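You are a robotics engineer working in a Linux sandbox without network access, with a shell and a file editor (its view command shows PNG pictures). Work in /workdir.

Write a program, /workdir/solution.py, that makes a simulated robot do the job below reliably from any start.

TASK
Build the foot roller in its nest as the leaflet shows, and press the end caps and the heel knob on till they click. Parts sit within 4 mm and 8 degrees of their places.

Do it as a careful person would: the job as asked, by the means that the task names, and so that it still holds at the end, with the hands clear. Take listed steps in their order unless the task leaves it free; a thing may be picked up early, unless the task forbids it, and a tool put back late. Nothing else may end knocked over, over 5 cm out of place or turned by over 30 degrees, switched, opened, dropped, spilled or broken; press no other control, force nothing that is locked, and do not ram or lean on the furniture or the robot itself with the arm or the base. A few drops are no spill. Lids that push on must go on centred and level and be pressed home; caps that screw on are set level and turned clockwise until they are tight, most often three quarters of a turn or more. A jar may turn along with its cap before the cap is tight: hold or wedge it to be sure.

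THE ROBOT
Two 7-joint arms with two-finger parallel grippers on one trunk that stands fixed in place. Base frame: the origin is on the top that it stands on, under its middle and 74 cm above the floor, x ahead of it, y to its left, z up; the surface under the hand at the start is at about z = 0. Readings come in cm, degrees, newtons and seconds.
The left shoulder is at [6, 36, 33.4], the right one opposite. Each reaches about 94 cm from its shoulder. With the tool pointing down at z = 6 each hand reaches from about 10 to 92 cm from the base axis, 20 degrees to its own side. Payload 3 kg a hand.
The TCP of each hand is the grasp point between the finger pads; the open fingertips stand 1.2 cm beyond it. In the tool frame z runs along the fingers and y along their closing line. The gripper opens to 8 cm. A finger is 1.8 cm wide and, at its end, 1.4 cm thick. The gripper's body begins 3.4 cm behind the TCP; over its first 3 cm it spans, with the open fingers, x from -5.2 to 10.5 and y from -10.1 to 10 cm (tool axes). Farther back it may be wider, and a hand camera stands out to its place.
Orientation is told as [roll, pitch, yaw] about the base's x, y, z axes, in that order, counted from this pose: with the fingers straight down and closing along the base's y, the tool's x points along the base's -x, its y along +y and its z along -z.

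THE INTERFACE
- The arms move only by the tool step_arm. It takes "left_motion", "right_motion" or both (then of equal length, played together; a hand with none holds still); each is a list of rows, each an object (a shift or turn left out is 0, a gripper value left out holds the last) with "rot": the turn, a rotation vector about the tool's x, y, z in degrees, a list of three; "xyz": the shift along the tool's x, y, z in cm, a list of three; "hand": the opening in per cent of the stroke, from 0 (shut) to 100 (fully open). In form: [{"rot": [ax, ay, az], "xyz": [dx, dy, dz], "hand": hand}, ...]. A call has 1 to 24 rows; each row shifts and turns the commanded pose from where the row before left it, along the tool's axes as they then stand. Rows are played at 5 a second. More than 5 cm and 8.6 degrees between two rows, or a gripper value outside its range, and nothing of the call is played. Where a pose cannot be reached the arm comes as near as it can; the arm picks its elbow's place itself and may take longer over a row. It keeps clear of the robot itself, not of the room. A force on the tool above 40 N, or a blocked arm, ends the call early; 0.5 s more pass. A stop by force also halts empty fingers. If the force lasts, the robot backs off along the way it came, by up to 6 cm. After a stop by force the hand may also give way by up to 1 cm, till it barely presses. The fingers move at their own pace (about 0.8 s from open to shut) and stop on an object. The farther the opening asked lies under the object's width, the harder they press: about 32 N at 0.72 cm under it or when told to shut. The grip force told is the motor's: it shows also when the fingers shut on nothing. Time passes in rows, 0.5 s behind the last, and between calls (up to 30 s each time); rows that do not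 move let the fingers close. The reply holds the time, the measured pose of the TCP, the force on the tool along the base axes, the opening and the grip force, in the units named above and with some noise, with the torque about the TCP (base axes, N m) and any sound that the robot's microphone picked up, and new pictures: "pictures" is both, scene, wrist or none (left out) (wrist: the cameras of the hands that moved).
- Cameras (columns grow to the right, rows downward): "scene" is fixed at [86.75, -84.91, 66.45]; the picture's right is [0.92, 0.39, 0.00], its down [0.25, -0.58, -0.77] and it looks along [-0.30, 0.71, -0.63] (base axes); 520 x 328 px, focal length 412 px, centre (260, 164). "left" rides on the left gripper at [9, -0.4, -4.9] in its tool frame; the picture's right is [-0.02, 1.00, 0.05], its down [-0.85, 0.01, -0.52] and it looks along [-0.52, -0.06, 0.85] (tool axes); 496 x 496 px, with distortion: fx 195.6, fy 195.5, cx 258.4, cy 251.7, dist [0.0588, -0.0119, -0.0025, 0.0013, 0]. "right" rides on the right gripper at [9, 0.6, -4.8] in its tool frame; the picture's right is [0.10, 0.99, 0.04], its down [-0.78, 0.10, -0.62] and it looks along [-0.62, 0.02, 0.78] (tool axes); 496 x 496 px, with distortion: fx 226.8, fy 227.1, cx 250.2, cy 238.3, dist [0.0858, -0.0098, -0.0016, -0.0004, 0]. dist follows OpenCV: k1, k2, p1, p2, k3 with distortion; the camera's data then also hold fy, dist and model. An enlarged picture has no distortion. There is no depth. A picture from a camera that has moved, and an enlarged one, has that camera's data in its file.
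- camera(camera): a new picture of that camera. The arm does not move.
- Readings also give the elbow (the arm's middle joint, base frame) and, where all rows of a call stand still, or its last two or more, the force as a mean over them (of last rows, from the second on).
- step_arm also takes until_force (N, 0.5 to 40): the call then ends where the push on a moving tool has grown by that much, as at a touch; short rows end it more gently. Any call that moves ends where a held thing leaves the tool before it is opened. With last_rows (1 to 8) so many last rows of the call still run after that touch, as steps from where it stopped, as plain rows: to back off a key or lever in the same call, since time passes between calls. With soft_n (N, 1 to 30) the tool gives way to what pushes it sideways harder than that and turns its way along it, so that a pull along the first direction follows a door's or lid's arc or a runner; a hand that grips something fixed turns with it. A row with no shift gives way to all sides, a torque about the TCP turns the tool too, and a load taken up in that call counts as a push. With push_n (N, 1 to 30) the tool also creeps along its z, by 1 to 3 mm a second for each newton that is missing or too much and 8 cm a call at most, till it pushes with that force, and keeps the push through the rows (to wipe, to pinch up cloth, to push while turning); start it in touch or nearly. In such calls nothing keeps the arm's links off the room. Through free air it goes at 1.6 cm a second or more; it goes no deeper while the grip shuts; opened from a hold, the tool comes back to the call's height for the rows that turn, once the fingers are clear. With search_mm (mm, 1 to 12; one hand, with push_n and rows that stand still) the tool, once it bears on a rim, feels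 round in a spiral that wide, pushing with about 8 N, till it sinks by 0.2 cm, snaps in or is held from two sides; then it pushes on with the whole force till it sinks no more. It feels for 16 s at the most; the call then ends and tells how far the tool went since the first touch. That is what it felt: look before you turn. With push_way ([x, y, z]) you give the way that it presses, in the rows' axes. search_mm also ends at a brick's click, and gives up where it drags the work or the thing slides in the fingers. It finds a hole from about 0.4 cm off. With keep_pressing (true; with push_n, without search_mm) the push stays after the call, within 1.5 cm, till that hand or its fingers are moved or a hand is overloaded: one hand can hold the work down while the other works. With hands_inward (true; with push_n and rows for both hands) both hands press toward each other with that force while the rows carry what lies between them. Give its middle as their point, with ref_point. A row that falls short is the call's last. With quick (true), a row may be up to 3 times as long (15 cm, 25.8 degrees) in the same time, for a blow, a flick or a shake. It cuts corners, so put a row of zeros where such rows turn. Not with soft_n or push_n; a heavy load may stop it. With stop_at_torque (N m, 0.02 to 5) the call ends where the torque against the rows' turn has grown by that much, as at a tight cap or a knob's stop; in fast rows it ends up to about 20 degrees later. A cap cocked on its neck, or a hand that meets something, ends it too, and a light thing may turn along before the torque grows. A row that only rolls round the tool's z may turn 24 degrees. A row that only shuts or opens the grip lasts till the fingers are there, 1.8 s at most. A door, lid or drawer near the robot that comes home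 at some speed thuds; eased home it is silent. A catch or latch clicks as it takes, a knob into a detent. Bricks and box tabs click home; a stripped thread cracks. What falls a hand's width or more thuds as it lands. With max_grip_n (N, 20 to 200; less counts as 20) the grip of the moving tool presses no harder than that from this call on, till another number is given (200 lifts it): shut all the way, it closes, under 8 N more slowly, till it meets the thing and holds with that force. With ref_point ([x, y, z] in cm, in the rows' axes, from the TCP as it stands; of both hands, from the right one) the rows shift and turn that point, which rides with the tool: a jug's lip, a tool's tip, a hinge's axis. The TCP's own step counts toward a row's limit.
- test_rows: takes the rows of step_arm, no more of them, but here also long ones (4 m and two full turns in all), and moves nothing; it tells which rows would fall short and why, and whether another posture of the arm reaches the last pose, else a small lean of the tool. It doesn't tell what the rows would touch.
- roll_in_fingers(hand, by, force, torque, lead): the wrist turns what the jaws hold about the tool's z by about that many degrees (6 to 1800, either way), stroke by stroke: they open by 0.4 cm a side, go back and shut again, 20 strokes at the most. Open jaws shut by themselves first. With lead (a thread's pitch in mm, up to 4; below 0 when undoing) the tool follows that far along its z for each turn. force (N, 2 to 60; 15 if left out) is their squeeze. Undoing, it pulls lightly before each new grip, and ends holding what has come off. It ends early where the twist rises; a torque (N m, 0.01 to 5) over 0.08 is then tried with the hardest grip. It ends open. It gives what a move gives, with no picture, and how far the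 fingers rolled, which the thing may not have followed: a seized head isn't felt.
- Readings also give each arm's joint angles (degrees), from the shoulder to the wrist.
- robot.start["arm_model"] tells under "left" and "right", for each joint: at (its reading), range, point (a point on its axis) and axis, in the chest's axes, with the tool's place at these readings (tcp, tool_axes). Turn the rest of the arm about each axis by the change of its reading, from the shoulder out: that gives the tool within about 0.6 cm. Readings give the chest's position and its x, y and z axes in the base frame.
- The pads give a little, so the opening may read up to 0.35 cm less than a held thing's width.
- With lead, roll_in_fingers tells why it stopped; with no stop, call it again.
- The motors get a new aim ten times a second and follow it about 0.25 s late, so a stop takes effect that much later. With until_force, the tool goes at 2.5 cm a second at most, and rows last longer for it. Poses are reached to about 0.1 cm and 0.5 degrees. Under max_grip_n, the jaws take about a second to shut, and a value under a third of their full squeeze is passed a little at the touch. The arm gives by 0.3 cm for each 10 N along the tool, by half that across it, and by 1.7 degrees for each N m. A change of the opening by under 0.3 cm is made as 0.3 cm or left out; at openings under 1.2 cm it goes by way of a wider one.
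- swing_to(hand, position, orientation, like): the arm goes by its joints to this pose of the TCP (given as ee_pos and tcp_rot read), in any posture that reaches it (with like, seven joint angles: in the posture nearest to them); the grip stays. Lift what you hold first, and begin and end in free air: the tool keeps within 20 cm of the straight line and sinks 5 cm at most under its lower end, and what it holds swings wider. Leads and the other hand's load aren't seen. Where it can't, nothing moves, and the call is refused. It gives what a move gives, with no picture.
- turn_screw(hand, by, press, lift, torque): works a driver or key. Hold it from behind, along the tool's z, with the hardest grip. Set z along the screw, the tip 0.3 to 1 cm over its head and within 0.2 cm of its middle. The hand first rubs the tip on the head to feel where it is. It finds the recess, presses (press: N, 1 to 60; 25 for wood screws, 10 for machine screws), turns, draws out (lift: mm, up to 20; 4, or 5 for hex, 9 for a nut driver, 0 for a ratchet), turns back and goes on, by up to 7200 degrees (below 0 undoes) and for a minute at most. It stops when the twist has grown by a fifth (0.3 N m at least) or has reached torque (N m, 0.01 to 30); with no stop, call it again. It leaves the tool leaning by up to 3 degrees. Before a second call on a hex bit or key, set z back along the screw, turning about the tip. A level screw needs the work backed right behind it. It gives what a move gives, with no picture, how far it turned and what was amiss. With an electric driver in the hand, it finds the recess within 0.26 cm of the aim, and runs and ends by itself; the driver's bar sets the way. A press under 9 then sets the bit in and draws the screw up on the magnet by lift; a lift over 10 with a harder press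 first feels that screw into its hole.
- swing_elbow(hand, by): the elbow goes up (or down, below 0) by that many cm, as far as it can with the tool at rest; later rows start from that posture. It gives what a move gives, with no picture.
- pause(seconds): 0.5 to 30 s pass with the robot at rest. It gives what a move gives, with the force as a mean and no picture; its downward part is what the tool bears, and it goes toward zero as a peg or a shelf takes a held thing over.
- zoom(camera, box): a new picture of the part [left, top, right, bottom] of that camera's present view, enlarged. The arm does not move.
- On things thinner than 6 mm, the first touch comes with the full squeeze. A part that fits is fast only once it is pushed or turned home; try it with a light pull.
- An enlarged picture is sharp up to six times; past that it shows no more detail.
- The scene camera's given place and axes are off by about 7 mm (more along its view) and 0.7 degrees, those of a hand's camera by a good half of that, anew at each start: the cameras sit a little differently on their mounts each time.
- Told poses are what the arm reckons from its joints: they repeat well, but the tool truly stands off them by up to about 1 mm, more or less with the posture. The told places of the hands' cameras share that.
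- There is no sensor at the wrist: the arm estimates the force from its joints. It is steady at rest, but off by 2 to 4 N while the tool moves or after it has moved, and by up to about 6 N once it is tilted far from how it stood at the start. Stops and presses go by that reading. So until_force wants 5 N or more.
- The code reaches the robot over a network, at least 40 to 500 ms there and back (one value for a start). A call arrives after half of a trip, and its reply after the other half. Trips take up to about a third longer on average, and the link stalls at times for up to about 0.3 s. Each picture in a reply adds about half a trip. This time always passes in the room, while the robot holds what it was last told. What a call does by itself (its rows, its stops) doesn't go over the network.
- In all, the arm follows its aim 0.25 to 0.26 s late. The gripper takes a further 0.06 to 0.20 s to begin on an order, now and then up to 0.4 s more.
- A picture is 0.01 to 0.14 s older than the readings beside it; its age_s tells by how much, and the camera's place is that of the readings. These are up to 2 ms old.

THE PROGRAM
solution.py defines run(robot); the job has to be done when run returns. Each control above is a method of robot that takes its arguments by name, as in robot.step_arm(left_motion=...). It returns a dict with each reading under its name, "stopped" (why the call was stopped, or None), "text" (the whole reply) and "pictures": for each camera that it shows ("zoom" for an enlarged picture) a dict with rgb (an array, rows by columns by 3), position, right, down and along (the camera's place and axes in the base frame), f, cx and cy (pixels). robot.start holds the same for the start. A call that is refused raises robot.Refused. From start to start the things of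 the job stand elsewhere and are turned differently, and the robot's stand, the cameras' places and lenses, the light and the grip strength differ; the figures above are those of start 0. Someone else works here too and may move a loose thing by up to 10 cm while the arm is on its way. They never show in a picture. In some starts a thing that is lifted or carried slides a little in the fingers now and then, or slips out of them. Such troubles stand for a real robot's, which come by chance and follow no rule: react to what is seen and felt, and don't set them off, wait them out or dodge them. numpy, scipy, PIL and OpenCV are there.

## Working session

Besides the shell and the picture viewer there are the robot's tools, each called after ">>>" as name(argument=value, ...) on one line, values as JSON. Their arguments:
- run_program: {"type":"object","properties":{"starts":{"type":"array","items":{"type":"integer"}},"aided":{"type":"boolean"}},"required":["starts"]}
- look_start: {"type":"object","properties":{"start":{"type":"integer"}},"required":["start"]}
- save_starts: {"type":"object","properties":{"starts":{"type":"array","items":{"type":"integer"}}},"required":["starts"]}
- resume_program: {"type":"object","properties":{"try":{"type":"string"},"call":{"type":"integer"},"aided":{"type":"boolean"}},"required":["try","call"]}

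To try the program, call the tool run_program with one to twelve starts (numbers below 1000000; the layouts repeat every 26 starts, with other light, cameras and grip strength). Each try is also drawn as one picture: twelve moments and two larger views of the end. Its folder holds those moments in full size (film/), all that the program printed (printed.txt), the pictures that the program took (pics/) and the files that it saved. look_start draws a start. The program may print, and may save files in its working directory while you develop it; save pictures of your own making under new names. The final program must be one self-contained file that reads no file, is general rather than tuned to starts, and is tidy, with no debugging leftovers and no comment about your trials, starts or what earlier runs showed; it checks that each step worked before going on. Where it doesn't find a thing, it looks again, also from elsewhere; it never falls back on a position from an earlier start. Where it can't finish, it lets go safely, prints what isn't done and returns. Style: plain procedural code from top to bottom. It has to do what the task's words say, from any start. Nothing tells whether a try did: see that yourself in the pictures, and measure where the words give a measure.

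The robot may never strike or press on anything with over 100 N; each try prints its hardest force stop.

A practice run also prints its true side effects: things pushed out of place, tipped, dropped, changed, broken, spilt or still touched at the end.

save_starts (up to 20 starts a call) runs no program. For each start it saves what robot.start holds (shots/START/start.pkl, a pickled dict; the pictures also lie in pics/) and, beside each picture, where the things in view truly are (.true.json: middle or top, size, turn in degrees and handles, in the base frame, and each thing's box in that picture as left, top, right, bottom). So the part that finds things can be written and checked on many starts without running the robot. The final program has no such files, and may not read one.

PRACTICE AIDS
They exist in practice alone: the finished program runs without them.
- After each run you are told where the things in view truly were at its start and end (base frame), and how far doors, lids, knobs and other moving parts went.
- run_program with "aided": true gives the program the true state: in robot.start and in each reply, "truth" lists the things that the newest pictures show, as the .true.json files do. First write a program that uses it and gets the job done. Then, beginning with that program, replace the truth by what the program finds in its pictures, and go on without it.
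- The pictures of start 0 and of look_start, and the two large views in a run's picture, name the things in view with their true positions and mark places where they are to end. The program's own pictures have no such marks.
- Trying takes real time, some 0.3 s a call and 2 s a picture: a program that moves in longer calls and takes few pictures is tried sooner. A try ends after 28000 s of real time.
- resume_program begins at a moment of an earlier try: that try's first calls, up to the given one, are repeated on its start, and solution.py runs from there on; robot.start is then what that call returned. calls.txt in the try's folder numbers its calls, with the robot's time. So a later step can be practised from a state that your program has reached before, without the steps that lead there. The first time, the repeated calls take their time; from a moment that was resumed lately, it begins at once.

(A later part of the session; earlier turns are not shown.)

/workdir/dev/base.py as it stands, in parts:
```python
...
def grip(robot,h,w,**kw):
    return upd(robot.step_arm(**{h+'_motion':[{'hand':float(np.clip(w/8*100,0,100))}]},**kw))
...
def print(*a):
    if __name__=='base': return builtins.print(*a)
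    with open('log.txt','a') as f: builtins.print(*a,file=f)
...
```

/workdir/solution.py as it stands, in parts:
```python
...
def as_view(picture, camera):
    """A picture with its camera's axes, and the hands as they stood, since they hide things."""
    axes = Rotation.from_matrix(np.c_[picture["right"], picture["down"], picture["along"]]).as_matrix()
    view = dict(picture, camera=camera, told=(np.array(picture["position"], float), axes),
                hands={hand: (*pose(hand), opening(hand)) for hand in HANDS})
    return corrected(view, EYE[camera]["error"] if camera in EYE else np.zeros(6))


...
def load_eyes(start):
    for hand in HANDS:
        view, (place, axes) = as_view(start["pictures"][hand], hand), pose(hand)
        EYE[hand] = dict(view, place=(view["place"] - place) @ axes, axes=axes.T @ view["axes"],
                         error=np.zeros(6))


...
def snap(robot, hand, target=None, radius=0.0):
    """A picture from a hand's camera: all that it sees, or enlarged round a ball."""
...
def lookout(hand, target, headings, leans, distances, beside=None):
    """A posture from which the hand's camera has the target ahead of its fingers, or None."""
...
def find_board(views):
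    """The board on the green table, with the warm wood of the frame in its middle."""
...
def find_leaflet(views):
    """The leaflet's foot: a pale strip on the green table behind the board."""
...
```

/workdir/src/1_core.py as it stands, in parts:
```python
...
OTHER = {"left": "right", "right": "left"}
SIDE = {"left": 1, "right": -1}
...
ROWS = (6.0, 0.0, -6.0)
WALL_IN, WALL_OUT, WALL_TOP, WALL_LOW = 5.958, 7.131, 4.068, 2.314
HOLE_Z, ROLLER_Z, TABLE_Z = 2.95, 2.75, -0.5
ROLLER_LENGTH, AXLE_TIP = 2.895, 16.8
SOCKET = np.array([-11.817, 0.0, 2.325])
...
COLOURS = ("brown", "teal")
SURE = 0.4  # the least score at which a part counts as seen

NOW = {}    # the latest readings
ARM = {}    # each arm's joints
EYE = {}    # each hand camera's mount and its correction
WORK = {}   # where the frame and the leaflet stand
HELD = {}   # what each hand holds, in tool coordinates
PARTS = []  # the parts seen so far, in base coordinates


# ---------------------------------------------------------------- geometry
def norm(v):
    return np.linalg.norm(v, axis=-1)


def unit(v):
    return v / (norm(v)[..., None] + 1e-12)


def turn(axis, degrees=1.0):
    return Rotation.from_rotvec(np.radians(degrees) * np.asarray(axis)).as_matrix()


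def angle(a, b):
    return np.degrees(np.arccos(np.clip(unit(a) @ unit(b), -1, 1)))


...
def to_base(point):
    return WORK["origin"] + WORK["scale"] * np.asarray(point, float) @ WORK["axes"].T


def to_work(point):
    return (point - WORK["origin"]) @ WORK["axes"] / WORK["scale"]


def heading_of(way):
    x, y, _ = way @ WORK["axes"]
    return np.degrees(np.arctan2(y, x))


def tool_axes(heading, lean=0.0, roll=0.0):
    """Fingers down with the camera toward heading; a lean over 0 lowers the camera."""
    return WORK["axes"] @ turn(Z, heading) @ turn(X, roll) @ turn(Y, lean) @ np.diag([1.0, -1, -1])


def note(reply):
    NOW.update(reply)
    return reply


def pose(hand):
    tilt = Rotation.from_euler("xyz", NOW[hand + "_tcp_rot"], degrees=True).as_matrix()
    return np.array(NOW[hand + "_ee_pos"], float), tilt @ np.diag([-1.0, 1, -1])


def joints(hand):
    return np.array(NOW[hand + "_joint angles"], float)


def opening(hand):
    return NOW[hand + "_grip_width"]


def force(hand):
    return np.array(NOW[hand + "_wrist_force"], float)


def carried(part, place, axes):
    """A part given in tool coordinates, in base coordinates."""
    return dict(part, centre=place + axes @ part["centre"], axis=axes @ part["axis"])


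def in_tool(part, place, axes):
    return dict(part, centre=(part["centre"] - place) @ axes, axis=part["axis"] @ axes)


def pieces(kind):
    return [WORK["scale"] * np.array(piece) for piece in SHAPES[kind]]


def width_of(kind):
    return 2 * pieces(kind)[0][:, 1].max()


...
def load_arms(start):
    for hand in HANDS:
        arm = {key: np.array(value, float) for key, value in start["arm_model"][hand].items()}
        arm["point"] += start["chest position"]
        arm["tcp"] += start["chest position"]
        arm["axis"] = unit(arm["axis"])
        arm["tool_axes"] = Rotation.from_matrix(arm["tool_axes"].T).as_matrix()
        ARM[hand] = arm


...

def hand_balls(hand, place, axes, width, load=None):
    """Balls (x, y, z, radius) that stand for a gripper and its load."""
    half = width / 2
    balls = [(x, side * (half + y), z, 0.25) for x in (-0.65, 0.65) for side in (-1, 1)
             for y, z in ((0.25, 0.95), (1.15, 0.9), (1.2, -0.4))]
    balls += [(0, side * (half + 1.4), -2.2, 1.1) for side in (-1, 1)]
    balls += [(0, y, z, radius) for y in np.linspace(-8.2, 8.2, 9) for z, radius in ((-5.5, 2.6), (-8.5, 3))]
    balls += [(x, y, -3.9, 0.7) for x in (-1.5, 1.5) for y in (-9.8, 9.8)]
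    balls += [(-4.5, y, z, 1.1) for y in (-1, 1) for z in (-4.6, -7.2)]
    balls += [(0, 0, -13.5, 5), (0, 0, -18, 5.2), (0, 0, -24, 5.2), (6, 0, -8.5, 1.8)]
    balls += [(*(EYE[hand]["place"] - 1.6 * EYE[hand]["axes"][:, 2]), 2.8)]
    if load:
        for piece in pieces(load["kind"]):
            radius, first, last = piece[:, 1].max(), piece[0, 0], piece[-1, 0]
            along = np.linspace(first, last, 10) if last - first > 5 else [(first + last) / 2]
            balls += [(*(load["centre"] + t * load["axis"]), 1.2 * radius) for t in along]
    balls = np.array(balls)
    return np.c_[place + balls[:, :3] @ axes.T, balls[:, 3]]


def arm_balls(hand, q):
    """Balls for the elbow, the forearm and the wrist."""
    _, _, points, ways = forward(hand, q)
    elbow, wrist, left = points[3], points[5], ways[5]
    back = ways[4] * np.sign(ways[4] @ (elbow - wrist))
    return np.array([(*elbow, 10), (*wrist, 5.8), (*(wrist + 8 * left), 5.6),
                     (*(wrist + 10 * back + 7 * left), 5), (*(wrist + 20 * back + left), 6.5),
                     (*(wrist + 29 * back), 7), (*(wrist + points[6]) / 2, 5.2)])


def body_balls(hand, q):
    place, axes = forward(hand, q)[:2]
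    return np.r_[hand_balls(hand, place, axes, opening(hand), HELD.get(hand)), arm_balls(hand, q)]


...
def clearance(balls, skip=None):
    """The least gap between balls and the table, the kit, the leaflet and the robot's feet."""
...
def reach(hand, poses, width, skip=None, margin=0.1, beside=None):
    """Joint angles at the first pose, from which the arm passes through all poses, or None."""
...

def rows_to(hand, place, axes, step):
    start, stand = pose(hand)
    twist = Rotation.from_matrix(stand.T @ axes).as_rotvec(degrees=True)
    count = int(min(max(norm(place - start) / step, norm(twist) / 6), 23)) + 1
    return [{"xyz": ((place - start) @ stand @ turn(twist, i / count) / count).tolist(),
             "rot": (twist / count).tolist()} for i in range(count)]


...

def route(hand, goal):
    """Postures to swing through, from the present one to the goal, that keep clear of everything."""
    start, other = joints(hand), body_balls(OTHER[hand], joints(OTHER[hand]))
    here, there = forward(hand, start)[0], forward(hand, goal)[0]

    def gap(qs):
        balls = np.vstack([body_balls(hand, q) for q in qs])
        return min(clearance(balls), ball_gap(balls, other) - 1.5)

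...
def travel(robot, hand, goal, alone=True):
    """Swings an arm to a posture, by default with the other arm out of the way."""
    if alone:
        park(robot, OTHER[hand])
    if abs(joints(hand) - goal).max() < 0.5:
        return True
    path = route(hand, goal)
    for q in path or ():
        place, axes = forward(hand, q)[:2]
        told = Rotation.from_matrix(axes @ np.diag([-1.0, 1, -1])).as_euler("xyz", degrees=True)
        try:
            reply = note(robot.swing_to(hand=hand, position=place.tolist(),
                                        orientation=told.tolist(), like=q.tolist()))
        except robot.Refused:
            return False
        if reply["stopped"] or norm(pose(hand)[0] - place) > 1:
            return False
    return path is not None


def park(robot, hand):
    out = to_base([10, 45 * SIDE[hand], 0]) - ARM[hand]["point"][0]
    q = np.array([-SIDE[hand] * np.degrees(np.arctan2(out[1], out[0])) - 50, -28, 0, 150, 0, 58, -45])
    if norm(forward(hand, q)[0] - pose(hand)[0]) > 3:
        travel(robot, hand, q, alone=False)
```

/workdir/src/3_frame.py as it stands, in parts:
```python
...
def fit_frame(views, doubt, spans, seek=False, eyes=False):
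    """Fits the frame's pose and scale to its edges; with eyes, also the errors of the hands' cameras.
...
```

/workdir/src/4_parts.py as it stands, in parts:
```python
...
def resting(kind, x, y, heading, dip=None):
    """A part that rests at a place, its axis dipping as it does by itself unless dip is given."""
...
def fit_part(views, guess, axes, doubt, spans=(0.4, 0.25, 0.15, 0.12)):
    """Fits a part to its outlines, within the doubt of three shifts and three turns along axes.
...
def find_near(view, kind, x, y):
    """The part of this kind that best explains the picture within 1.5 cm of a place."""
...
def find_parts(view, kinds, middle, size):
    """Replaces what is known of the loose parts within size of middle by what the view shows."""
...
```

```bash
cd /workdir && python3 - <<'E'
import re
s=open('src/1_core.py').read()
old=s[s.index('def rows_to('):s.index('def route(')]
new='''def rows_to(hand, place, axes, count):
    start, stand = ORDERED[hand]
    twist = Rotation.from_matrix(stand.T @ axes).as_rotvec(degrees=True)
    return [{"xyz": ((place - start) @ stand @ turn(twist, i / count) / count).tolist(),
             "rot": (twist / count).tolist()} for i in range(count)]


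def play(robot, poses, count, **options):
    """Moves one hand or both straight to their poses; tells whether nothing stopped them."""
    rows = {hand + "_motion": rows_to(hand, *poses[hand], count) for hand in poses}
    stopped = note(robot.step_arm(**rows, **options))["stopped"]
    ORDERED.update({hand: pose(hand) for hand in poses} if stopped else poses)
    return not stopped


def glide(robot, hand, place, axes=None, step=2.0, **options):
    """A short straight move, by step each row; tells whether the tool got there."""
    start, stand = ORDERED[hand]
    axes = stand if axes is None else axes
    twist = np.degrees(Rotation.from_matrix(stand.T @ axes).magnitude())
    free = play(robot, {hand: (place, axes)}, int(min(max(norm(place - start) / step, twist / 6), 23)) + 1, **options)
    short = norm(pose(hand)[0] - place) > 0.4
    if norm(pose(hand)[0] - place) > 0.15: log("   glide off", hand, (pose(hand)[0] - place) @ WORK["axes"], force(hand) @ WORK["axes"]) #D
    if short and norm(force(hand)) < 5:
        ORDERED[hand] = pose(hand)
    return free and not short


def set_jaws(robot, hand, width):
    note(robot.step_arm(**{hand + "_motion": [{"hand": float(np.clip(width / 0.08, 0, 100))}]}))


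'''
s=s.replace(old,new)
s=s.replace('''            return False
        if reply["stopped"] or norm''','''            return False
        ORDERED[hand] = pose(hand)
        if reply["stopped"] or norm''')
s=s.replace('''NOW = {}    # the latest readings
ARM = {}    # each arm's joints
EYE = {}    # each hand camera's mount and its correction
WORK = {}   # where the frame and the leaflet stand
HELD = {}   # what each hand holds, in tool coordinates
PARTS = []  # the parts seen so far, in base coordinates
''','''NOW = {}      # the latest readings
ARM = {}      # each arm's joints
ORDERED = {}  # the pose that each hand was last told to take
EYE = {}      # each hand camera's mount and its correction
WORK = {}     # where the frame and the leaflet stand
HELD = {}     # what each hand holds, in tool coordinates
PARTS = []    # the parts seen so far, in base coordinates
''')
s=s.replace('''    NOW.update(reply)
    return reply''','''    NOW.update(reply, heard=str(reply.get("heard", "")))
    if reply.get("stopped") or NOW["heard"]: log("   !!", reply.get("stopped"), NOW["heard"]) #D
    return reply''')
s=s.replace('''        ARM[hand] = arm
''','''        ARM[hand], ORDERED[hand] = arm, pose(hand)
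''')
s=s.replace('''    for q in path or ():
''','''    if path is None: log("   no route", hand) #D
    for q in path or ():
''')
open('src/1_core.py','w').write(s)
E
cat > src/5_handle.py <<'E'
# ---------------------------------------------------------------- looking round

def forget(part):
    PARTS[:] = [other for other in PARTS if other is not part]


def loose(kind):
    return [part for part in PARTS if part["kind"] == kind and not part.get("fitted")]


def look_at(robot, hand, target, headings, distances, radius=None, leans=LEANS):
    """A picture of the target from an empty hand that goes there for it, or None."""
    q = lookout(hand, target, headings, leans, distances)
    if q is None or not travel(robot, hand, q):
        return None
    if opening(hand) < 7.5:
        set_jaws(robot, hand, 8)
    return snap(robot, hand, target, radius) if radius else snap(robot, hand)


def measure_frame(robot):
    """Finds the frame and the leaflet, and calibrates both hand cameras on the frame."""
    overview = [as_view(picture, camera) for camera, picture in robot.start["pictures"].items()]
    for v in overview: keep(v, "start") #D
    for _ in range(3):
        find_board(overview)
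        find_leaflet(overview)
        views = [look_at(robot, hand, to_base([-2.5, 0, 2]), [30 + 60 * i], [21], 16, LEANS[i % 4:] + LEANS)
                 for hand in HANDS for i in range(6)]
        share = fit_frame(list(filter(None, views)), [3, 3, 1, 3, 0.04], (0.5, 0.35, 0.25, 0.2, 0.15), True, True)
        log("frame", share, len(list(filter(None, views))), WORK["origin"], -heading_of(X), WORK["scale"] * 100, EYE["left"]["error"], EYE["right"]["error"]) #D
        if share > 0.7:
            return True
        for hand in HANDS:
            overview += filter(None, [look_at(robot, hand, WORK["origin"], range(0, 360, 60), [40, 30])])
            park(robot, hand)
        overview.append(as_view(robot.camera(camera="scene")["pictures"]["scene"], "scene"))
    return False


def survey(robot, kinds, middle, facing=1):
    """Looks for loose parts of these kinds round a place."""
    headings = [facing * heading for heading in (90, 60, 120, 30, -90, -60, -120, 0, 180)]
    for hand in sorted(HANDS, key=lambda hand: -SIDE[hand] * middle[1]):
        view = look_at(robot, hand, to_base([*middle, 1]), headings, [25, 32])
        if view:
            find_parts(view, kinds, middle, (18, 13))
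            keep(view, "survey", kinds=kinds, middle=middle); log("survey", hand, kinds, middle, [(k, len(loose(k))) for k in kinds]) #D
            return


def search(robot, kind, near):
    """Looks over the board and the table round it, outward from near, till a loose part of this kind shows."""
    places = [(x, y) for x in (-4, -26) for y in range(-54, 55, 18) if x > -20 or abs(y) > 30]
    places = [tuple(near)] + sorted(places, key=lambda place: norm(np.subtract(place, near)))
    for facing, middle in product((1, -1), places):
        survey(robot, (kind,), middle, facing)
        if any(part.get("misses", 0) < 3 for part in loose(kind)):
            return


# ---------------------------------------------------------------- planning a grip

def aim(load, axes, centre, axis):
    """The tool's pose, turned from axes as little as can be, that lays its load at centre along axis."""
    now = axes @ load["axis"]
    if load["kind"] in COLOURS and now @ axis < 0:
        axis = -axis
    axes = turn(unit(np.cross(now, axis)), angle(now, axis)) @ axes
    return centre - axes @ load["centre"], axes


def grips(part):
    """Poses of the tool that grip a part, the plainest first."""
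    kind = part["kind"]
    if kind == "axle":
        stands = [(180, 10), (0, -10), (0, -30)]
    elif abs(part["axis"][2]) > 0.7:
        stands = [(twist, lean) for lean in (0, -44, 24) for twist in range(0, 360, 45)]
    elif kind == "knob":
        stands = [(twist, lean) for twist in (0, 25, -25, 180, 55, -55, 125, -125) for lean in (-44, -34, 0)]
    else:
        stands = [(twist, lean) for twists in ((180, 0), (90, -90)) for lean in (0, 12, -25) for twist in twists]
    for roll, (twist, lean) in product((0, 12, -12, 24, -24), stands):
        axes = tool_axes(heading_of(part["axis"]) + twist, lean, roll)
        place = part["centre"] - (GRIP_DEPTH[kind] + abs(roll) / 80) * axes[:, 2]
        yield place - (0.3 if kind == "axle" else 0) * part["axis"], axes


def delivery(hand, load, goal):
    """The posture from which a load can be brought along the way that a goal gives, or None."""
    for roll, heading in product((0, 12, -12, 24, -24), goal["headings"]):
        stand = tool_axes(heading, 0, roll)
        poses = [aim(load, stand, to_base(point), WORK["axes"] @ goal["axis"]) for point in goal["way"]]
        if Rotation.from_matrix(stand.T @ poses[0][1]).magnitude() < np.radians(goal["lean"]):
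            q = reach(hand, poses, width_of(load["kind"]) + 0.6, margin=0.0)
            if q is not None:
                return q
    return None


def plan_grip(part, goal):
    """A hand, its posture over the part, its gripping pose and its opening, that suit the goal; or None."""
    for hand, gap, (place, axes) in product(goal["hands"], (1.4, 0.6), list(grips(part))):
        width = width_of(part["kind"]) + gap
        q = reach(hand, [(place + HOVER * Z, axes), (place, axes)], width, skip=part, margin=0.05)
        if q is not None and delivery(hand, in_tool(part, place, axes), goal) is not None:
            return hand, q, (place, axes), width
    return None


def stages(kind):
    """Free places on the board to lay a part down: the part as it would lie, and the goal for that."""
    for dip, (x, y), heading in product((None, 25, -25), STAGES, (90, -90, 0, 180)):
        lying = resting(kind, x, y, heading)
        if clearance(part_balls(lying) + [0, 0, 1, 0]) > 0:
            part = resting(kind, x, y, heading, dip)
            centre = to_work(part["centre"]) + 0.1 * Z
            yield lying, {"hands": sorted(HANDS, key=lambda hand: -SIDE[hand] * y), "lean": 50,
                          "way": [centre + HOVER * Z, centre], "axis": part["axis"] @ WORK["axes"],
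                          "headings": [heading + twist for twist in (180, 0, 90, -90)]}


# ---------------------------------------------------------------- taking and carrying

def holds(hand):
    """Whether the fingers still have their load; if not, it is noted where it went missing."""
    if hand in HELD and opening(hand) < 0.25 * width_of(HELD[hand]["kind"]):
        WORK["lost"] = to_work(pose(hand)[0])[:2]
        log("   LOST", hand, HELD[hand]["kind"], to_work(pose(hand)[0])) #D
        del HELD[hand]
    return hand in HELD


def load_at(hand):
    return to_work(carried(HELD[hand], *pose(hand))["centre"])


def move_load(robot, hand, point, axis, step=1.0, **options):
    """Moves what the hand holds to a point and lays it along an axis, both in work coordinates."""
    place, axes = aim(HELD[hand], ORDERED[hand][1], to_base(point), WORK["axes"] @ axis)
    return glide(robot, hand, place, axes, step, **options)


def rise(robot, hand, height=HOVER):
    glide(robot, hand, pose(hand)[0] + height * Z, step=1.0)


def let_go(robot, hand, **notes):
    """Opens the fingers and lifts the hand; returns the part as it was left."""
    if norm(ORDERED[hand][0] - pose(hand)[0]) > 0.15:
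        glide(robot, hand, *pose(hand), step=0.3)
    part = dict(carried(HELD.pop(hand), *pose(hand)), **notes)
    set_jaws(robot, hand, opening(hand) + 0.8)
    PARTS.append(part)
    rise(robot, hand)
    return part


def snap_part(robot, hand, part, margin=2.5):
    along = np.vstack(pieces(part["kind"]))[:, 0]
    return snap(robot, hand, part["centre"] + 0.3 * (along.min() + along.max()) * part["axis"], 0.35 * np.ptp(along) + margin)


def inspect(robot, hand):
    """Measures how the load sits in the fingers."""
    place, axes = pose(hand)
    guess = carried(HELD[hand], place, axes)
    view = snap_part(robot, hand, guess, 2.0)
    part = fit_part([view], guess, axes, [0.3, 0.05, 0.3, 0, 3, 0.5])
    keep(view, "held", guess=guess, fit=part, true=true_of(robot, guess)); log("   inspect", part["kind"], part["score"], (part["centre"] - guess["centre"]) @ axes, part["axis"] @ axes, "guess err", err_of(guess, axes), "fit err", err_of(part, axes)) #D
    if part["score"] > 2:
        HELD[hand] = in_tool(part, place, axes)


def pick(robot, part, hand, q, grip, width):
    """Looks at a part from close by and takes it, if it still lies as the plan supposed."""
    kind, load = part["kind"], in_tool(part, *grip)
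    part["misses"] = part.get("misses", 0) + 1
    if not travel(robot, hand, q):
        return False
    set_jaws(robot, hand, 8)
    x, y, _ = to_work(part["centre"])
    view = snap_part(robot, hand, part)
    seen = find_near(view, kind, x, y)
    keep(view, "close", guess=dict(part), fit=seen, true=true_of(robot, part)); log("  close", hand, show(seen), "err", err_of(seen, WORK["axes"])) #D
    if seen["score"] < SURE + 0.1:
        forget(part)
        find_parts(snap(robot, hand), (kind,), (x, y), (12, 12))
        WORK["lost"] = (x, y)
        return False
    place, axes = aim(load, grip[1], seen["centre"], seen["axis"])
    part.update(seen)
    if norm(place - grip[0]) > 0.8 or angle(axes[:, 1], grip[1][:, 1]) + angle(axes[:, 2], grip[1][:, 2]) > 15:
        return False
    set_jaws(robot, hand, width)
    if glide(robot, hand, place + 3.2 * Z, axes, until_force=10) and glide(robot, hand, place, step=0.4, until_force=10):
        set_jaws(robot, hand, 0)
        log("  grip", opening(hand), width_of(kind), NOW[hand + "_finger_force"], force(hand)) #D
        if abs(opening(hand) - width_of(kind)) < 0.2 * width_of(kind):
            forget(part)
            HELD[hand] = in_tool(seen, *pose(hand))
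            HELD[hand]["centre"][1] = 0
        else:
            set_jaws(robot, hand, width)
    rise(robot, hand)
    return holds(hand)


def carry(robot, hand, goal):
    """Brings the load to the start of the goal's way and sees how it then sits in the fingers."""
    q = delivery(hand, HELD[hand], goal)
    there = q is not None and travel(robot, hand, q)
    if holds(hand):
        inspect(robot, hand)
    return there and hand in HELD and delivery(hand, HELD[hand], goal) is not None


def set_down(robot, hand, stage=None):
    """Lays the load on a free place of the board, or at worst on whatever is under it."""
    kind = HELD[hand]["kind"]
    stage = stage or next((goal for _, goal in stages(kind) if delivery(hand, HELD[hand], goal) is not None), None)
    if stage and carry(robot, hand, stage):
        move_load(robot, hand, stage["way"][0], stage["axis"])
    if holds(hand):
        lowest = min(to_work(ball[:3])[2] - ball[3] for ball in part_balls(carried(HELD[hand], *pose(hand))))
        glide(robot, hand, pose(hand)[0] - lowest * WORK["scale"] * Z, step=0.25, until_force=7)
    if holds(hand):
        let_go(robot, hand)


def fetch(robot, kind, goal):
    """Brings a part of this kind to the start of the goal's way; returns the hand that has it, or None.

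    A part that cannot be taken as the goal needs it is first laid down elsewhere on the board.
    """
    for _ in range(14):
        if all(part.get("misses", 0) >= 3 for part in loose(kind)):
            search(robot, kind, WORK.pop("lost", STORES[kind]))
        if not loose(kind):
            return None
        part = min(loose(kind), key=lambda part: (part.get("misses", 0) // 2, norm(to_work(part["centre"]) - goal["way"][0])))
        plan, stage = plan_grip(part, goal), None
        if not plan:
            relays = ((plan_grip(part, stage), stage) for lying, stage in stages(kind) if plan_grip(lying, goal))
            plan, stage = next((relay for relay in relays if relay[0]), (None, None))
        log("fetch", show(part), plan and (plan[0], plan[1].round().tolist(), np.round(WORK["axes"].T @ plan[2][1][:, 2], 2).tolist(), round(plan[3], 2)), stage and stage["way"][1]) #D
        if not plan:
            part["misses"] = part.get("misses", 0) + 3
        elif pick(robot, part, *plan):
            hand = plan[0]
            if not stage and carry(robot, hand, goal):
                return hand
            if holds(hand):
                set_down(robot, hand, stage)
    return None


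E
cat > src/6_job.py <<'E'
# ---------------------------------------------------------------- the steps of the job

def refit_frame(robot, hand):
    """Measures the frame anew from where the hand stands, as the frame can creep."""
    before, view = dict(WORK), snap(robot, hand, to_base([-2.5, 0, 2]), 14)
    share = fit_frame([view], [0.3, 0.3, 0.05, 0.5, 0], (0.25, 0.12))
    log("   refit", share, (WORK["origin"] - before["origin"]) @ WORK["axes"], heading_of(before["axes"][:, 0])); keep(view, "refit", before=before) #D
    if share < 2:
        WORK.update(before)


def confirm(robot, hand, part):
    """Whether a picture shows the part where it was left."""
    view = snap_part(robot, hand, part)
    seen = fit_part([view], part, WORK["axes"], [0.2, 0.2, 0.2, 2, 0, 2], (0.25, 0.15, 0.12))
    keep(view, "placed", guess=dict(part), fit=seen, true=true_of(robot, part)); log("  placed", show(part), "err", err_of(part, WORK["axes"]), "seen", show(seen)) #D
    return True


def place_roller(robot, kind, x, slot):
    """Lowers a roller into its row, a little short of its place, and slides it up to its neighbour."""
    y = WALL_IN - (slot + 0.5) * ROLLER_LENGTH
    play_left = 2 * WALL_IN - 4 * ROLLER_LENGTH
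    entry = y - (0.45 if slot < 3 else play_left / 2)
    goal = {"hands": ("right", "left"), "axis": Y, "headings": (90, -90), "lean": 15,
            "way": [(x, entry, 7.0), (x, entry, ROLLER_Z + 0.3)]}
    hand = fetch(robot, kind, goal)
    if not hand:
        return False
    refit_frame(robot, hand)
    for nudge in (0, -0.12, 0.12, -0.24, 0.24):
        move_load(robot, hand, (x, entry + nudge, 6.6), Y)
        move_load(robot, hand, (x, entry + nudge, ROLLER_Z + 0.1), Y, 0.2, until_force=7)
        if not holds(hand):
            return False
        log("  lowered", nudge, load_at(hand), force(hand)) #D
        if load_at(hand)[2] < ROLLER_Z + 0.45:
            if slot < 3:
                move_load(robot, hand, (x, y + 0.08, load_at(hand)[2]), Y, 0.15)
            return confirm(robot, hand, let_go(robot, hand, fitted=True))
        move_load(robot, hand, goal["way"][0], Y)
        inspect(robot, hand)
    set_down(robot, hand)
    return False


def place_axle(robot, x):
    """Threads an axle through the near wall, the row of rollers and the far wall."""
    home = WALL_OUT + 1.03
    start = WALL_OUT + AXLE_TIP + 0.8
    goal = {"hands": ("left", "right"), "axis": -Y, "headings": (90,), "lean": 25,
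            "way": [(x, start + 1, HOLE_Z + 2.5), (x, start, HOLE_Z), (x, home + 0.3, HOLE_Z)]}
    hand = fetch(robot, "axle", goal)
    if not hand:
        return False
    move_load(robot, hand, (x, start, HOLE_Z), -Y)
    refit_frame(robot, hand)
    inspect(robot, hand)
    y = start
    for dx, dz in ((0, 0), (0, -0.2), (0, 0.2), (0.2, 0), (-0.2, 0), (0, -0.4), (0, 0.4)):
        move_load(robot, hand, (x + dx, y, HOLE_Z + dz), -Y)
        free = y < start - 3 or move_load(robot, hand, (x + dx, start - 3, HOLE_Z + dz), -Y, 0.2, until_force=8)
        if free:
            move_load(robot, hand, (x + dx, home + 3.5, HOLE_Z + dz), -Y, 0.5, until_force=12) and move_load(robot, hand, (x, home - 0.1, HOLE_Z), -Y, 0.25, until_force=12)
        if not holds(hand):
            return False
        log("  pushed", dx, dz, load_at(hand), force(hand) @ WORK["axes"]) #D
        if load_at(hand)[1] < home + 0.3:
            return confirm(robot, hand, let_go(robot, hand, fitted=True))
        y = min(start, load_at(hand)[1] + 1)
        move_load(robot, hand, (x + dx, y, HOLE_Z + dz), -Y)
    move_load(robot, hand, (x, start + 1, HOLE_Z), -Y)
    set_down(robot, hand)
    return False


def press(robot, ways):
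    """Presses with each hand along its way, harder and harder, till it clicks; then eases off."""
    rest = {hand: force(hand) for hand in ways}
    first = {hand: pose(hand)[0] for hand in ways}
    clicked = False
    for wanted in [4] * 3 + list(range(6, 33, 2)) + [32] * 3:
        lacking = {hand: wanted + (force(hand) - rest[hand]) @ way for hand, way in ways.items()}
        free = play(robot, {hand: (ORDERED[hand][0] + np.clip(lacking[hand] / 35, -0.1, 0.2) * way, ORDERED[hand][1])
                            for hand, way in ways.items()}, 1)
        clicked = "snap" in NOW["heard"] or "click" in NOW["heard"]
        log("   press", wanted, *[np.r_[-(force(h) - rest[h]) @ w, (pose(h)[0] - first[h]) @ w] for h, w in ways.items()]) #D
        if clicked or not free or sum((pose(hand)[0] - first[hand]) @ way for hand, way in ways.items()) > 1.3:
            break
    play(robot, {hand: (pose(hand)[0] - 0.05 * way, ORDERED[hand][1]) for hand, way in ways.items()}, 5)
    return clicked


def back_axle(robot, hand, x):
    """Sets the side of the shut fingers behind an axle's head."""
    beside = body_balls(OTHER[hand], joints(OTHER[hand]))
    touch = to_base((x, WALL_OUT + 2.05, HOLE_Z)) + WORK["axes"] @ [0, 0.95, 0.1]
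    away = WORK["axes"][:, 1]
    for roll, lean in product((0, 15, -15, 30, -30), (0, 8)):
        axes = tool_axes(90, lean, roll)
        way = [touch + 2 * away + HOVER * Z, touch + 1.2 * away, touch + 0.3 * away]
        q = reach(hand, [(place, axes) for place in way], 0, margin=0.0, beside=beside)
        if q is not None:
            set_jaws(robot, hand, 0)
            log("  back", roll, lean, q.round()) #D
            if travel(robot, hand, q, alone=False) and glide(robot, hand, way[1], axes, until_force=10):
                glide(robot, hand, touch, axes, 0.2, until_force=7)
                return True
            return False
    log("  no backing pose") #D
    return False


def place_cap(robot, x):
    """Slips a cap on an axle's tip and presses it home against the other hand."""
    home = -WALL_OUT - 1.2
    goal = {"hands": ("right",), "axis": Y, "headings": (-90,), "lean": 20,
            "way": [(x, home - 2.5, HOLE_Z + 3), (x, home - 2.5, HOLE_Z), (x, home - 0.1, HOLE_Z)]}
    hand = fetch(robot, "cap", goal)
    if not hand:
        return False
    move_load(robot, hand, goal["way"][1], Y)
    refit_frame(robot, hand)
    inspect(robot, hand)
    if back_axle(robot, OTHER[hand], x):
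        for dx, dz in ((0, 0), (0, -0.2), (0, 0.2), (0.2, 0), (-0.2, 0)):
            move_load(robot, hand, (x + dx, home - 2, 2.88 + dz), Y)
            move_load(robot, hand, (x + dx, home - 0.3, 2.88 + dz), Y, 0.15, until_force=7)
            log("  slipped on", dx, dz, load_at(hand), force(hand) @ WORK["axes"]) #D
            if load_at(hand)[1] > home - 0.6:
                clicked = press(robot, {hand: WORK["axes"][:, 1], OTHER[hand]: -WORK["axes"][:, 1]})
                glide(robot, OTHER[hand], pose(OTHER[hand])[0] + WORK["axes"][:, 1])
                rise(robot, OTHER[hand])
                return confirm(robot, hand, let_go(robot, hand, fitted=True)) and clicked
    return False


def place_knob(robot):
    """Sets the knob's peg in the socket and presses it home."""
    home = SOCKET + 2.45 * Z
    goal = {"hands": ("left", "right"), "axis": -Z, "headings": (90, -90, 60, -60, 120, -120, 30, -30, 0), "lean": 46,
            "way": [home + 4 * Z, home]}
    hand = fetch(robot, "knob", goal)
    if not hand:
        return False
    move_load(robot, hand, home + 1.8 * Z, -Z)
    refit_frame(robot, hand)
    inspect(robot, hand)
    move_load(robot, hand, home + 0.3 * Z, -Z, 0.1, until_force=6)
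    log("  set in", load_at(hand) - home, force(hand) @ WORK["axes"]) #D
    inspect(robot, hand)
    clicked = press(robot, {hand: -Z})
    inspect(robot, hand)
    return confirm(robot, hand, let_go(robot, hand, fitted=True)) and clicked


def build(robot):
    if not measure_frame(robot):
        return "the frame was not found"
    survey(robot, COLOURS, STORES["brown"])
    survey(robot, ("axle",), STORES["axle"])
    survey(robot, ("knob", "cap"), STORES["cap"])
    for p in PARTS: log("   ", show(p)) #D
    for x, colours in zip(ROWS, PATTERN):
        for slot, kind in enumerate(colours):
            if not any(place_roller(robot, kind, x, slot) for _ in range(2)):
                return "a roller"
        if not any(place_axle(robot, x) for _ in range(2)):
            return "an axle"
    for x in ROWS:
        if not place_cap(robot, x):
            return "a cap"
    if not place_knob(robot):
        return "the knob"
    return None


def run(robot):
    note(robot.start)
    load_arms(robot.start)
    load_eyes(robot.start)
    missing = guarded(robot, build) #D
    #F missing = build(robot)
    for hand in HANDS:
        park(robot, hand)
    final(robot) #D
    print("Not done: " + missing if missing else "The foot roller is built.")
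E
python3 - <<'E'
s=open('/workdir/src/1_core.py').read()
s=s.replace('''SURE = 0.4  # the least score at which a part counts as seen
''','''PATTERN = (("brown", "teal", "teal", "brown"), ("teal", "brown", "brown", "teal"), ("brown", "teal", "teal", "brown"))
GRIP_DEPTH = {"brown": 0.45, "teal": 0.45, "axle": 0.35, "cap": 0.6, "knob": 0.15}
STORES = {"brown": (-4, -26), "teal": (-4, -26), "axle": (-8, 20), "cap": (-4, 39), "knob": (-4, 39)}
STAGES = ((2, 15), (2, 22), (-2, 28), (2, -14), (-9, -14), (-4, -26))
LEANS = [(-25, 0), (0, 25), (15, 0), (0, -25), (0, 0), (-20, 30), (-20, -30), (25, 25), (25, -25)]
HOVER = 5.0
SURE = 0.4  # the least score at which a part counts as seen
''')
old=s[s.index('    if load:\n'):s.index('def arm_balls')]
s=s.replace(old,'''    balls = np.vstack([balls] + ([part_balls(load)] if load else []))
    return np.c_[place + balls[:, :3] @ axes.T, balls[:, 3]]


''')
s=s.replace('''def hand_balls(''','''def part_balls(part):
    """Balls (x, y, z, radius) that stand for a part."""
    balls = []
    for piece in pieces(part["kind"]):
        first, last = piece[0, 0], piece[-1, 0]
        along = np.linspace(first, last, 12) if last - first > 5 else [(first + last) / 2]
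        balls += [(*(part["centre"] + t * part["axis"]), 1.05 * piece[:, 1].max()) for t in along]
    return np.array(balls)


def hand_balls(''').replace('"""Balls (x, y, z, radius) that stand for a gripper and its load."""','"""Balls for a gripper and its load."""')
open('/workdir/src/1_core.py','w').write(s)
E
cat > src/dbg.py <<'E'


import pickle, builtins, time, traceback
SHOTS=[]; TRUE=[None]; np.set_printoptions(precision=2,suppress=True,linewidth=250)
def log(*a):
    with open('log.txt','a') as f: builtins.print('%6.1f'%NOW.get('t',0),*[np.round(x,2) if isinstance(x,(np.ndarray,float)) else x for x in a],file=f)
def keep(view,tag,**kw):
    v={k:x for k,x in view.items() if k!='tints'}
    SHOTS.append(dict(v,tag=tag,t=NOW['t'],rgb=cv2.imencode('.png',view['rgb'])[1],WORK=dict(WORK),PARTS=[dict(p) for p in PARTS],HELD=dict(HELD),board=EYE.get(view['camera'],{}).get('board'),**kw)); return view
def dump(robot):
    pickle.dump(dict(shots=SHOTS,truth=robot.start.get('truth'),WORK=WORK,EYE=EYE,ARM=ARM,PARTS=PARTS),open('shots.pkl','wb'))
def show(p): return '%s %s h%.0f d%.0f s%.2f'%(p['kind'],to_work(p['centre']).round(2),heading_of(p['axis']),90-angle(p['axis'],-Z),p.get('score',0))
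def mid(p): return p['centre']+(p['axis']*7.88*WORK['scale'] if p['kind']=='axle' else 0)
def true_of(robot,p):
    T=[t for t in LAST.get('truth') or [] if norm(mid(p)-t['centre'])<2.5 and {'axle':'roller axle'}.get(p['kind'],p['kind']) in t['name']]
    TRUE[0]=min(T,key=lambda t:norm(mid(p)-t['centre'])) if T else None
    return TRUE[0]
def err_of(p,axes):
    t=TRUE[0]
    return None if t is None else np.r_[(mid(p)-t['centre'])@axes,(np.degrees(np.arctan2(p['axis'][1],p['axis'][0]))-t['yaw'])%180-90,t.get('tilt',0)]
LAST={}
def guarded(robot,f):
    zoom=robot.zoom
    def z(**k):
        r=zoom(**k); LAST['truth']=r.get('truth'); return r
    robot.zoom=z
    try: return f(robot)
    except Exception: log(traceback.format_exc()); return 'EXCEPTION '+traceback.format_exc()[-300:]
def final(robot):
    try:
        for hand,h in (('right',[-60,-90,-30]),('left',[60,90,30])):
            if hand in HELD: continue
            v=look_at(robot,hand,to_base([-2.5,0,2]),h,[22],14)
            if v: keep(v,'final')
        for t in sorted(LAST.get('truth') or [],key=lambda t:(-round(to_work(np.array(t['centre']))[0]/3),-to_work(np.array(t['centre']))[1])): log('END',t['name'],to_work(np.array(t['centre'])),(t['yaw']+heading_of(X)+90)%180-90,t.get('tilt'))
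        park(robot,'left')
    except Exception: log(traceback.format_exc())
    log('cpu',time.process_time()); dump(robot)
E
cat > build.sh <<'E'
#!/bin/bash
# ./build.sh dev | final
cd /workdir
if [ "$1" = final ]; then cat src/[0-9]_*.py | grep -v '#D$' | sed 's/#F //' > solution.py
else cat src/[0-9]_*.py src/dbg.py $2 > solution.py; fi
python3 -m py_compile solution.py && wc -l solution.py
E
chmod +x build.sh; ./build.sh dev; tail -3 src/4_parts.py | cat -A | cut -c1-50
```

```text
1429 solution.py
                PARTS.append(part)$
$
$
```

>>> run_program(starts=[4], aided=true)

```text
start 4: the program ran to its end; ended at 981 s after 392 calls; force stops 0; side effects: none; picture: runs/015_start4/film.png
truly, at the start (base frame, cm): ribbed brown roller middle [60.6, -28.8, 2.2], turned -148.0 degrees; fluted teal roller middle [54.7, -32.5, 2.2], turned -148.0 degrees; fluted teal roller middle [66.4, -25.2, 2.2], turned 35.0 degrees; ribbed brown roller middle [66.8, -39.0, 2.2], turned 32.0 degrees; roller axle middle [36.7, 5.5, 1.7], turned -148.0 degrees; fluted teal roller middle [78.8, -31.5, 2.2], turned -148.0 degrees; ribbed brown roller middle [69.5, -30.3, 2.2], turned 32.0 degrees; ribbed brown roller middle [75.4, -26.6, 2.2], turned 32.0 degrees; fluted teal roller middle [72.3, -21.5, 2.2], turned 32.0 degrees; roller axle middle [33.3, 3.4, 1.7], turned -148.0 degrees; ribbed brown roller middle [64.0, -34.4, 2.2], turned 28.0 degrees; fluted teal roller middle [60.4, -41.8, 2.2], turned 28.0 degrees; fluted teal roller middle [57.7, -37.6, 2.2], turned 32.0 degrees; ribbed brown roller middle [72.9, -35.2, 2.2], turned -148.0 degrees; roller axle middle [29.9, 1.3, 1.7], turned -148.0 degrees; axle end cap middle [42.4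, 26.6, 1.5], turned 32.0 degrees
truly, at the end (base frame, cm): ribbed brown roller middle [59.0, -0.7, 3.2], turned 32.0 degrees; fluted teal roller middle [53.7, -3.8, 3.2], turned 32.0 degrees; fluted teal roller middle [62.2, -5.7, 3.2], turned 32.0 degrees; ribbed brown roller middle [48.6, -7.2, 3.2], turned -148.0 degrees; roller axle middle [61.1, -4.0, 3.3], turned 32.0 degrees; fluted teal roller middle [51.7, -12.3, 3.2], turned -148.0 degrees; ribbed brown roller middle [55.3, -6.4, 3.2], turned -148.0 degrees; ribbed brown roller middle [63.8, -8.2, 3.2], turned -148.0 degrees; fluted teal roller middle [60.6, -3.2, 3.2], turned -148.0 degrees; roller axle middle [55.9, -7.2, 3.3], turned 32.0 degrees; ribbed brown roller middle [56.9, -8.9, 3.2], turned -148.0 degrees; fluted teal roller middle [50.2, -9.7, 3.2], turned -148.0 degrees; fluted teal roller middle [58.5, -11.4, 3.2], turned -148.0 degrees; ribbed brown roller middle [53.3, -14.8, 3.2], turned 32.0 degrees; roller axle middle [50.7, -10.6, 3.3], turned 32.0 degrees; axle end cap middle [42.4, 26.6, 1.5], turned 32.0 degrees
Not done: a cap
```

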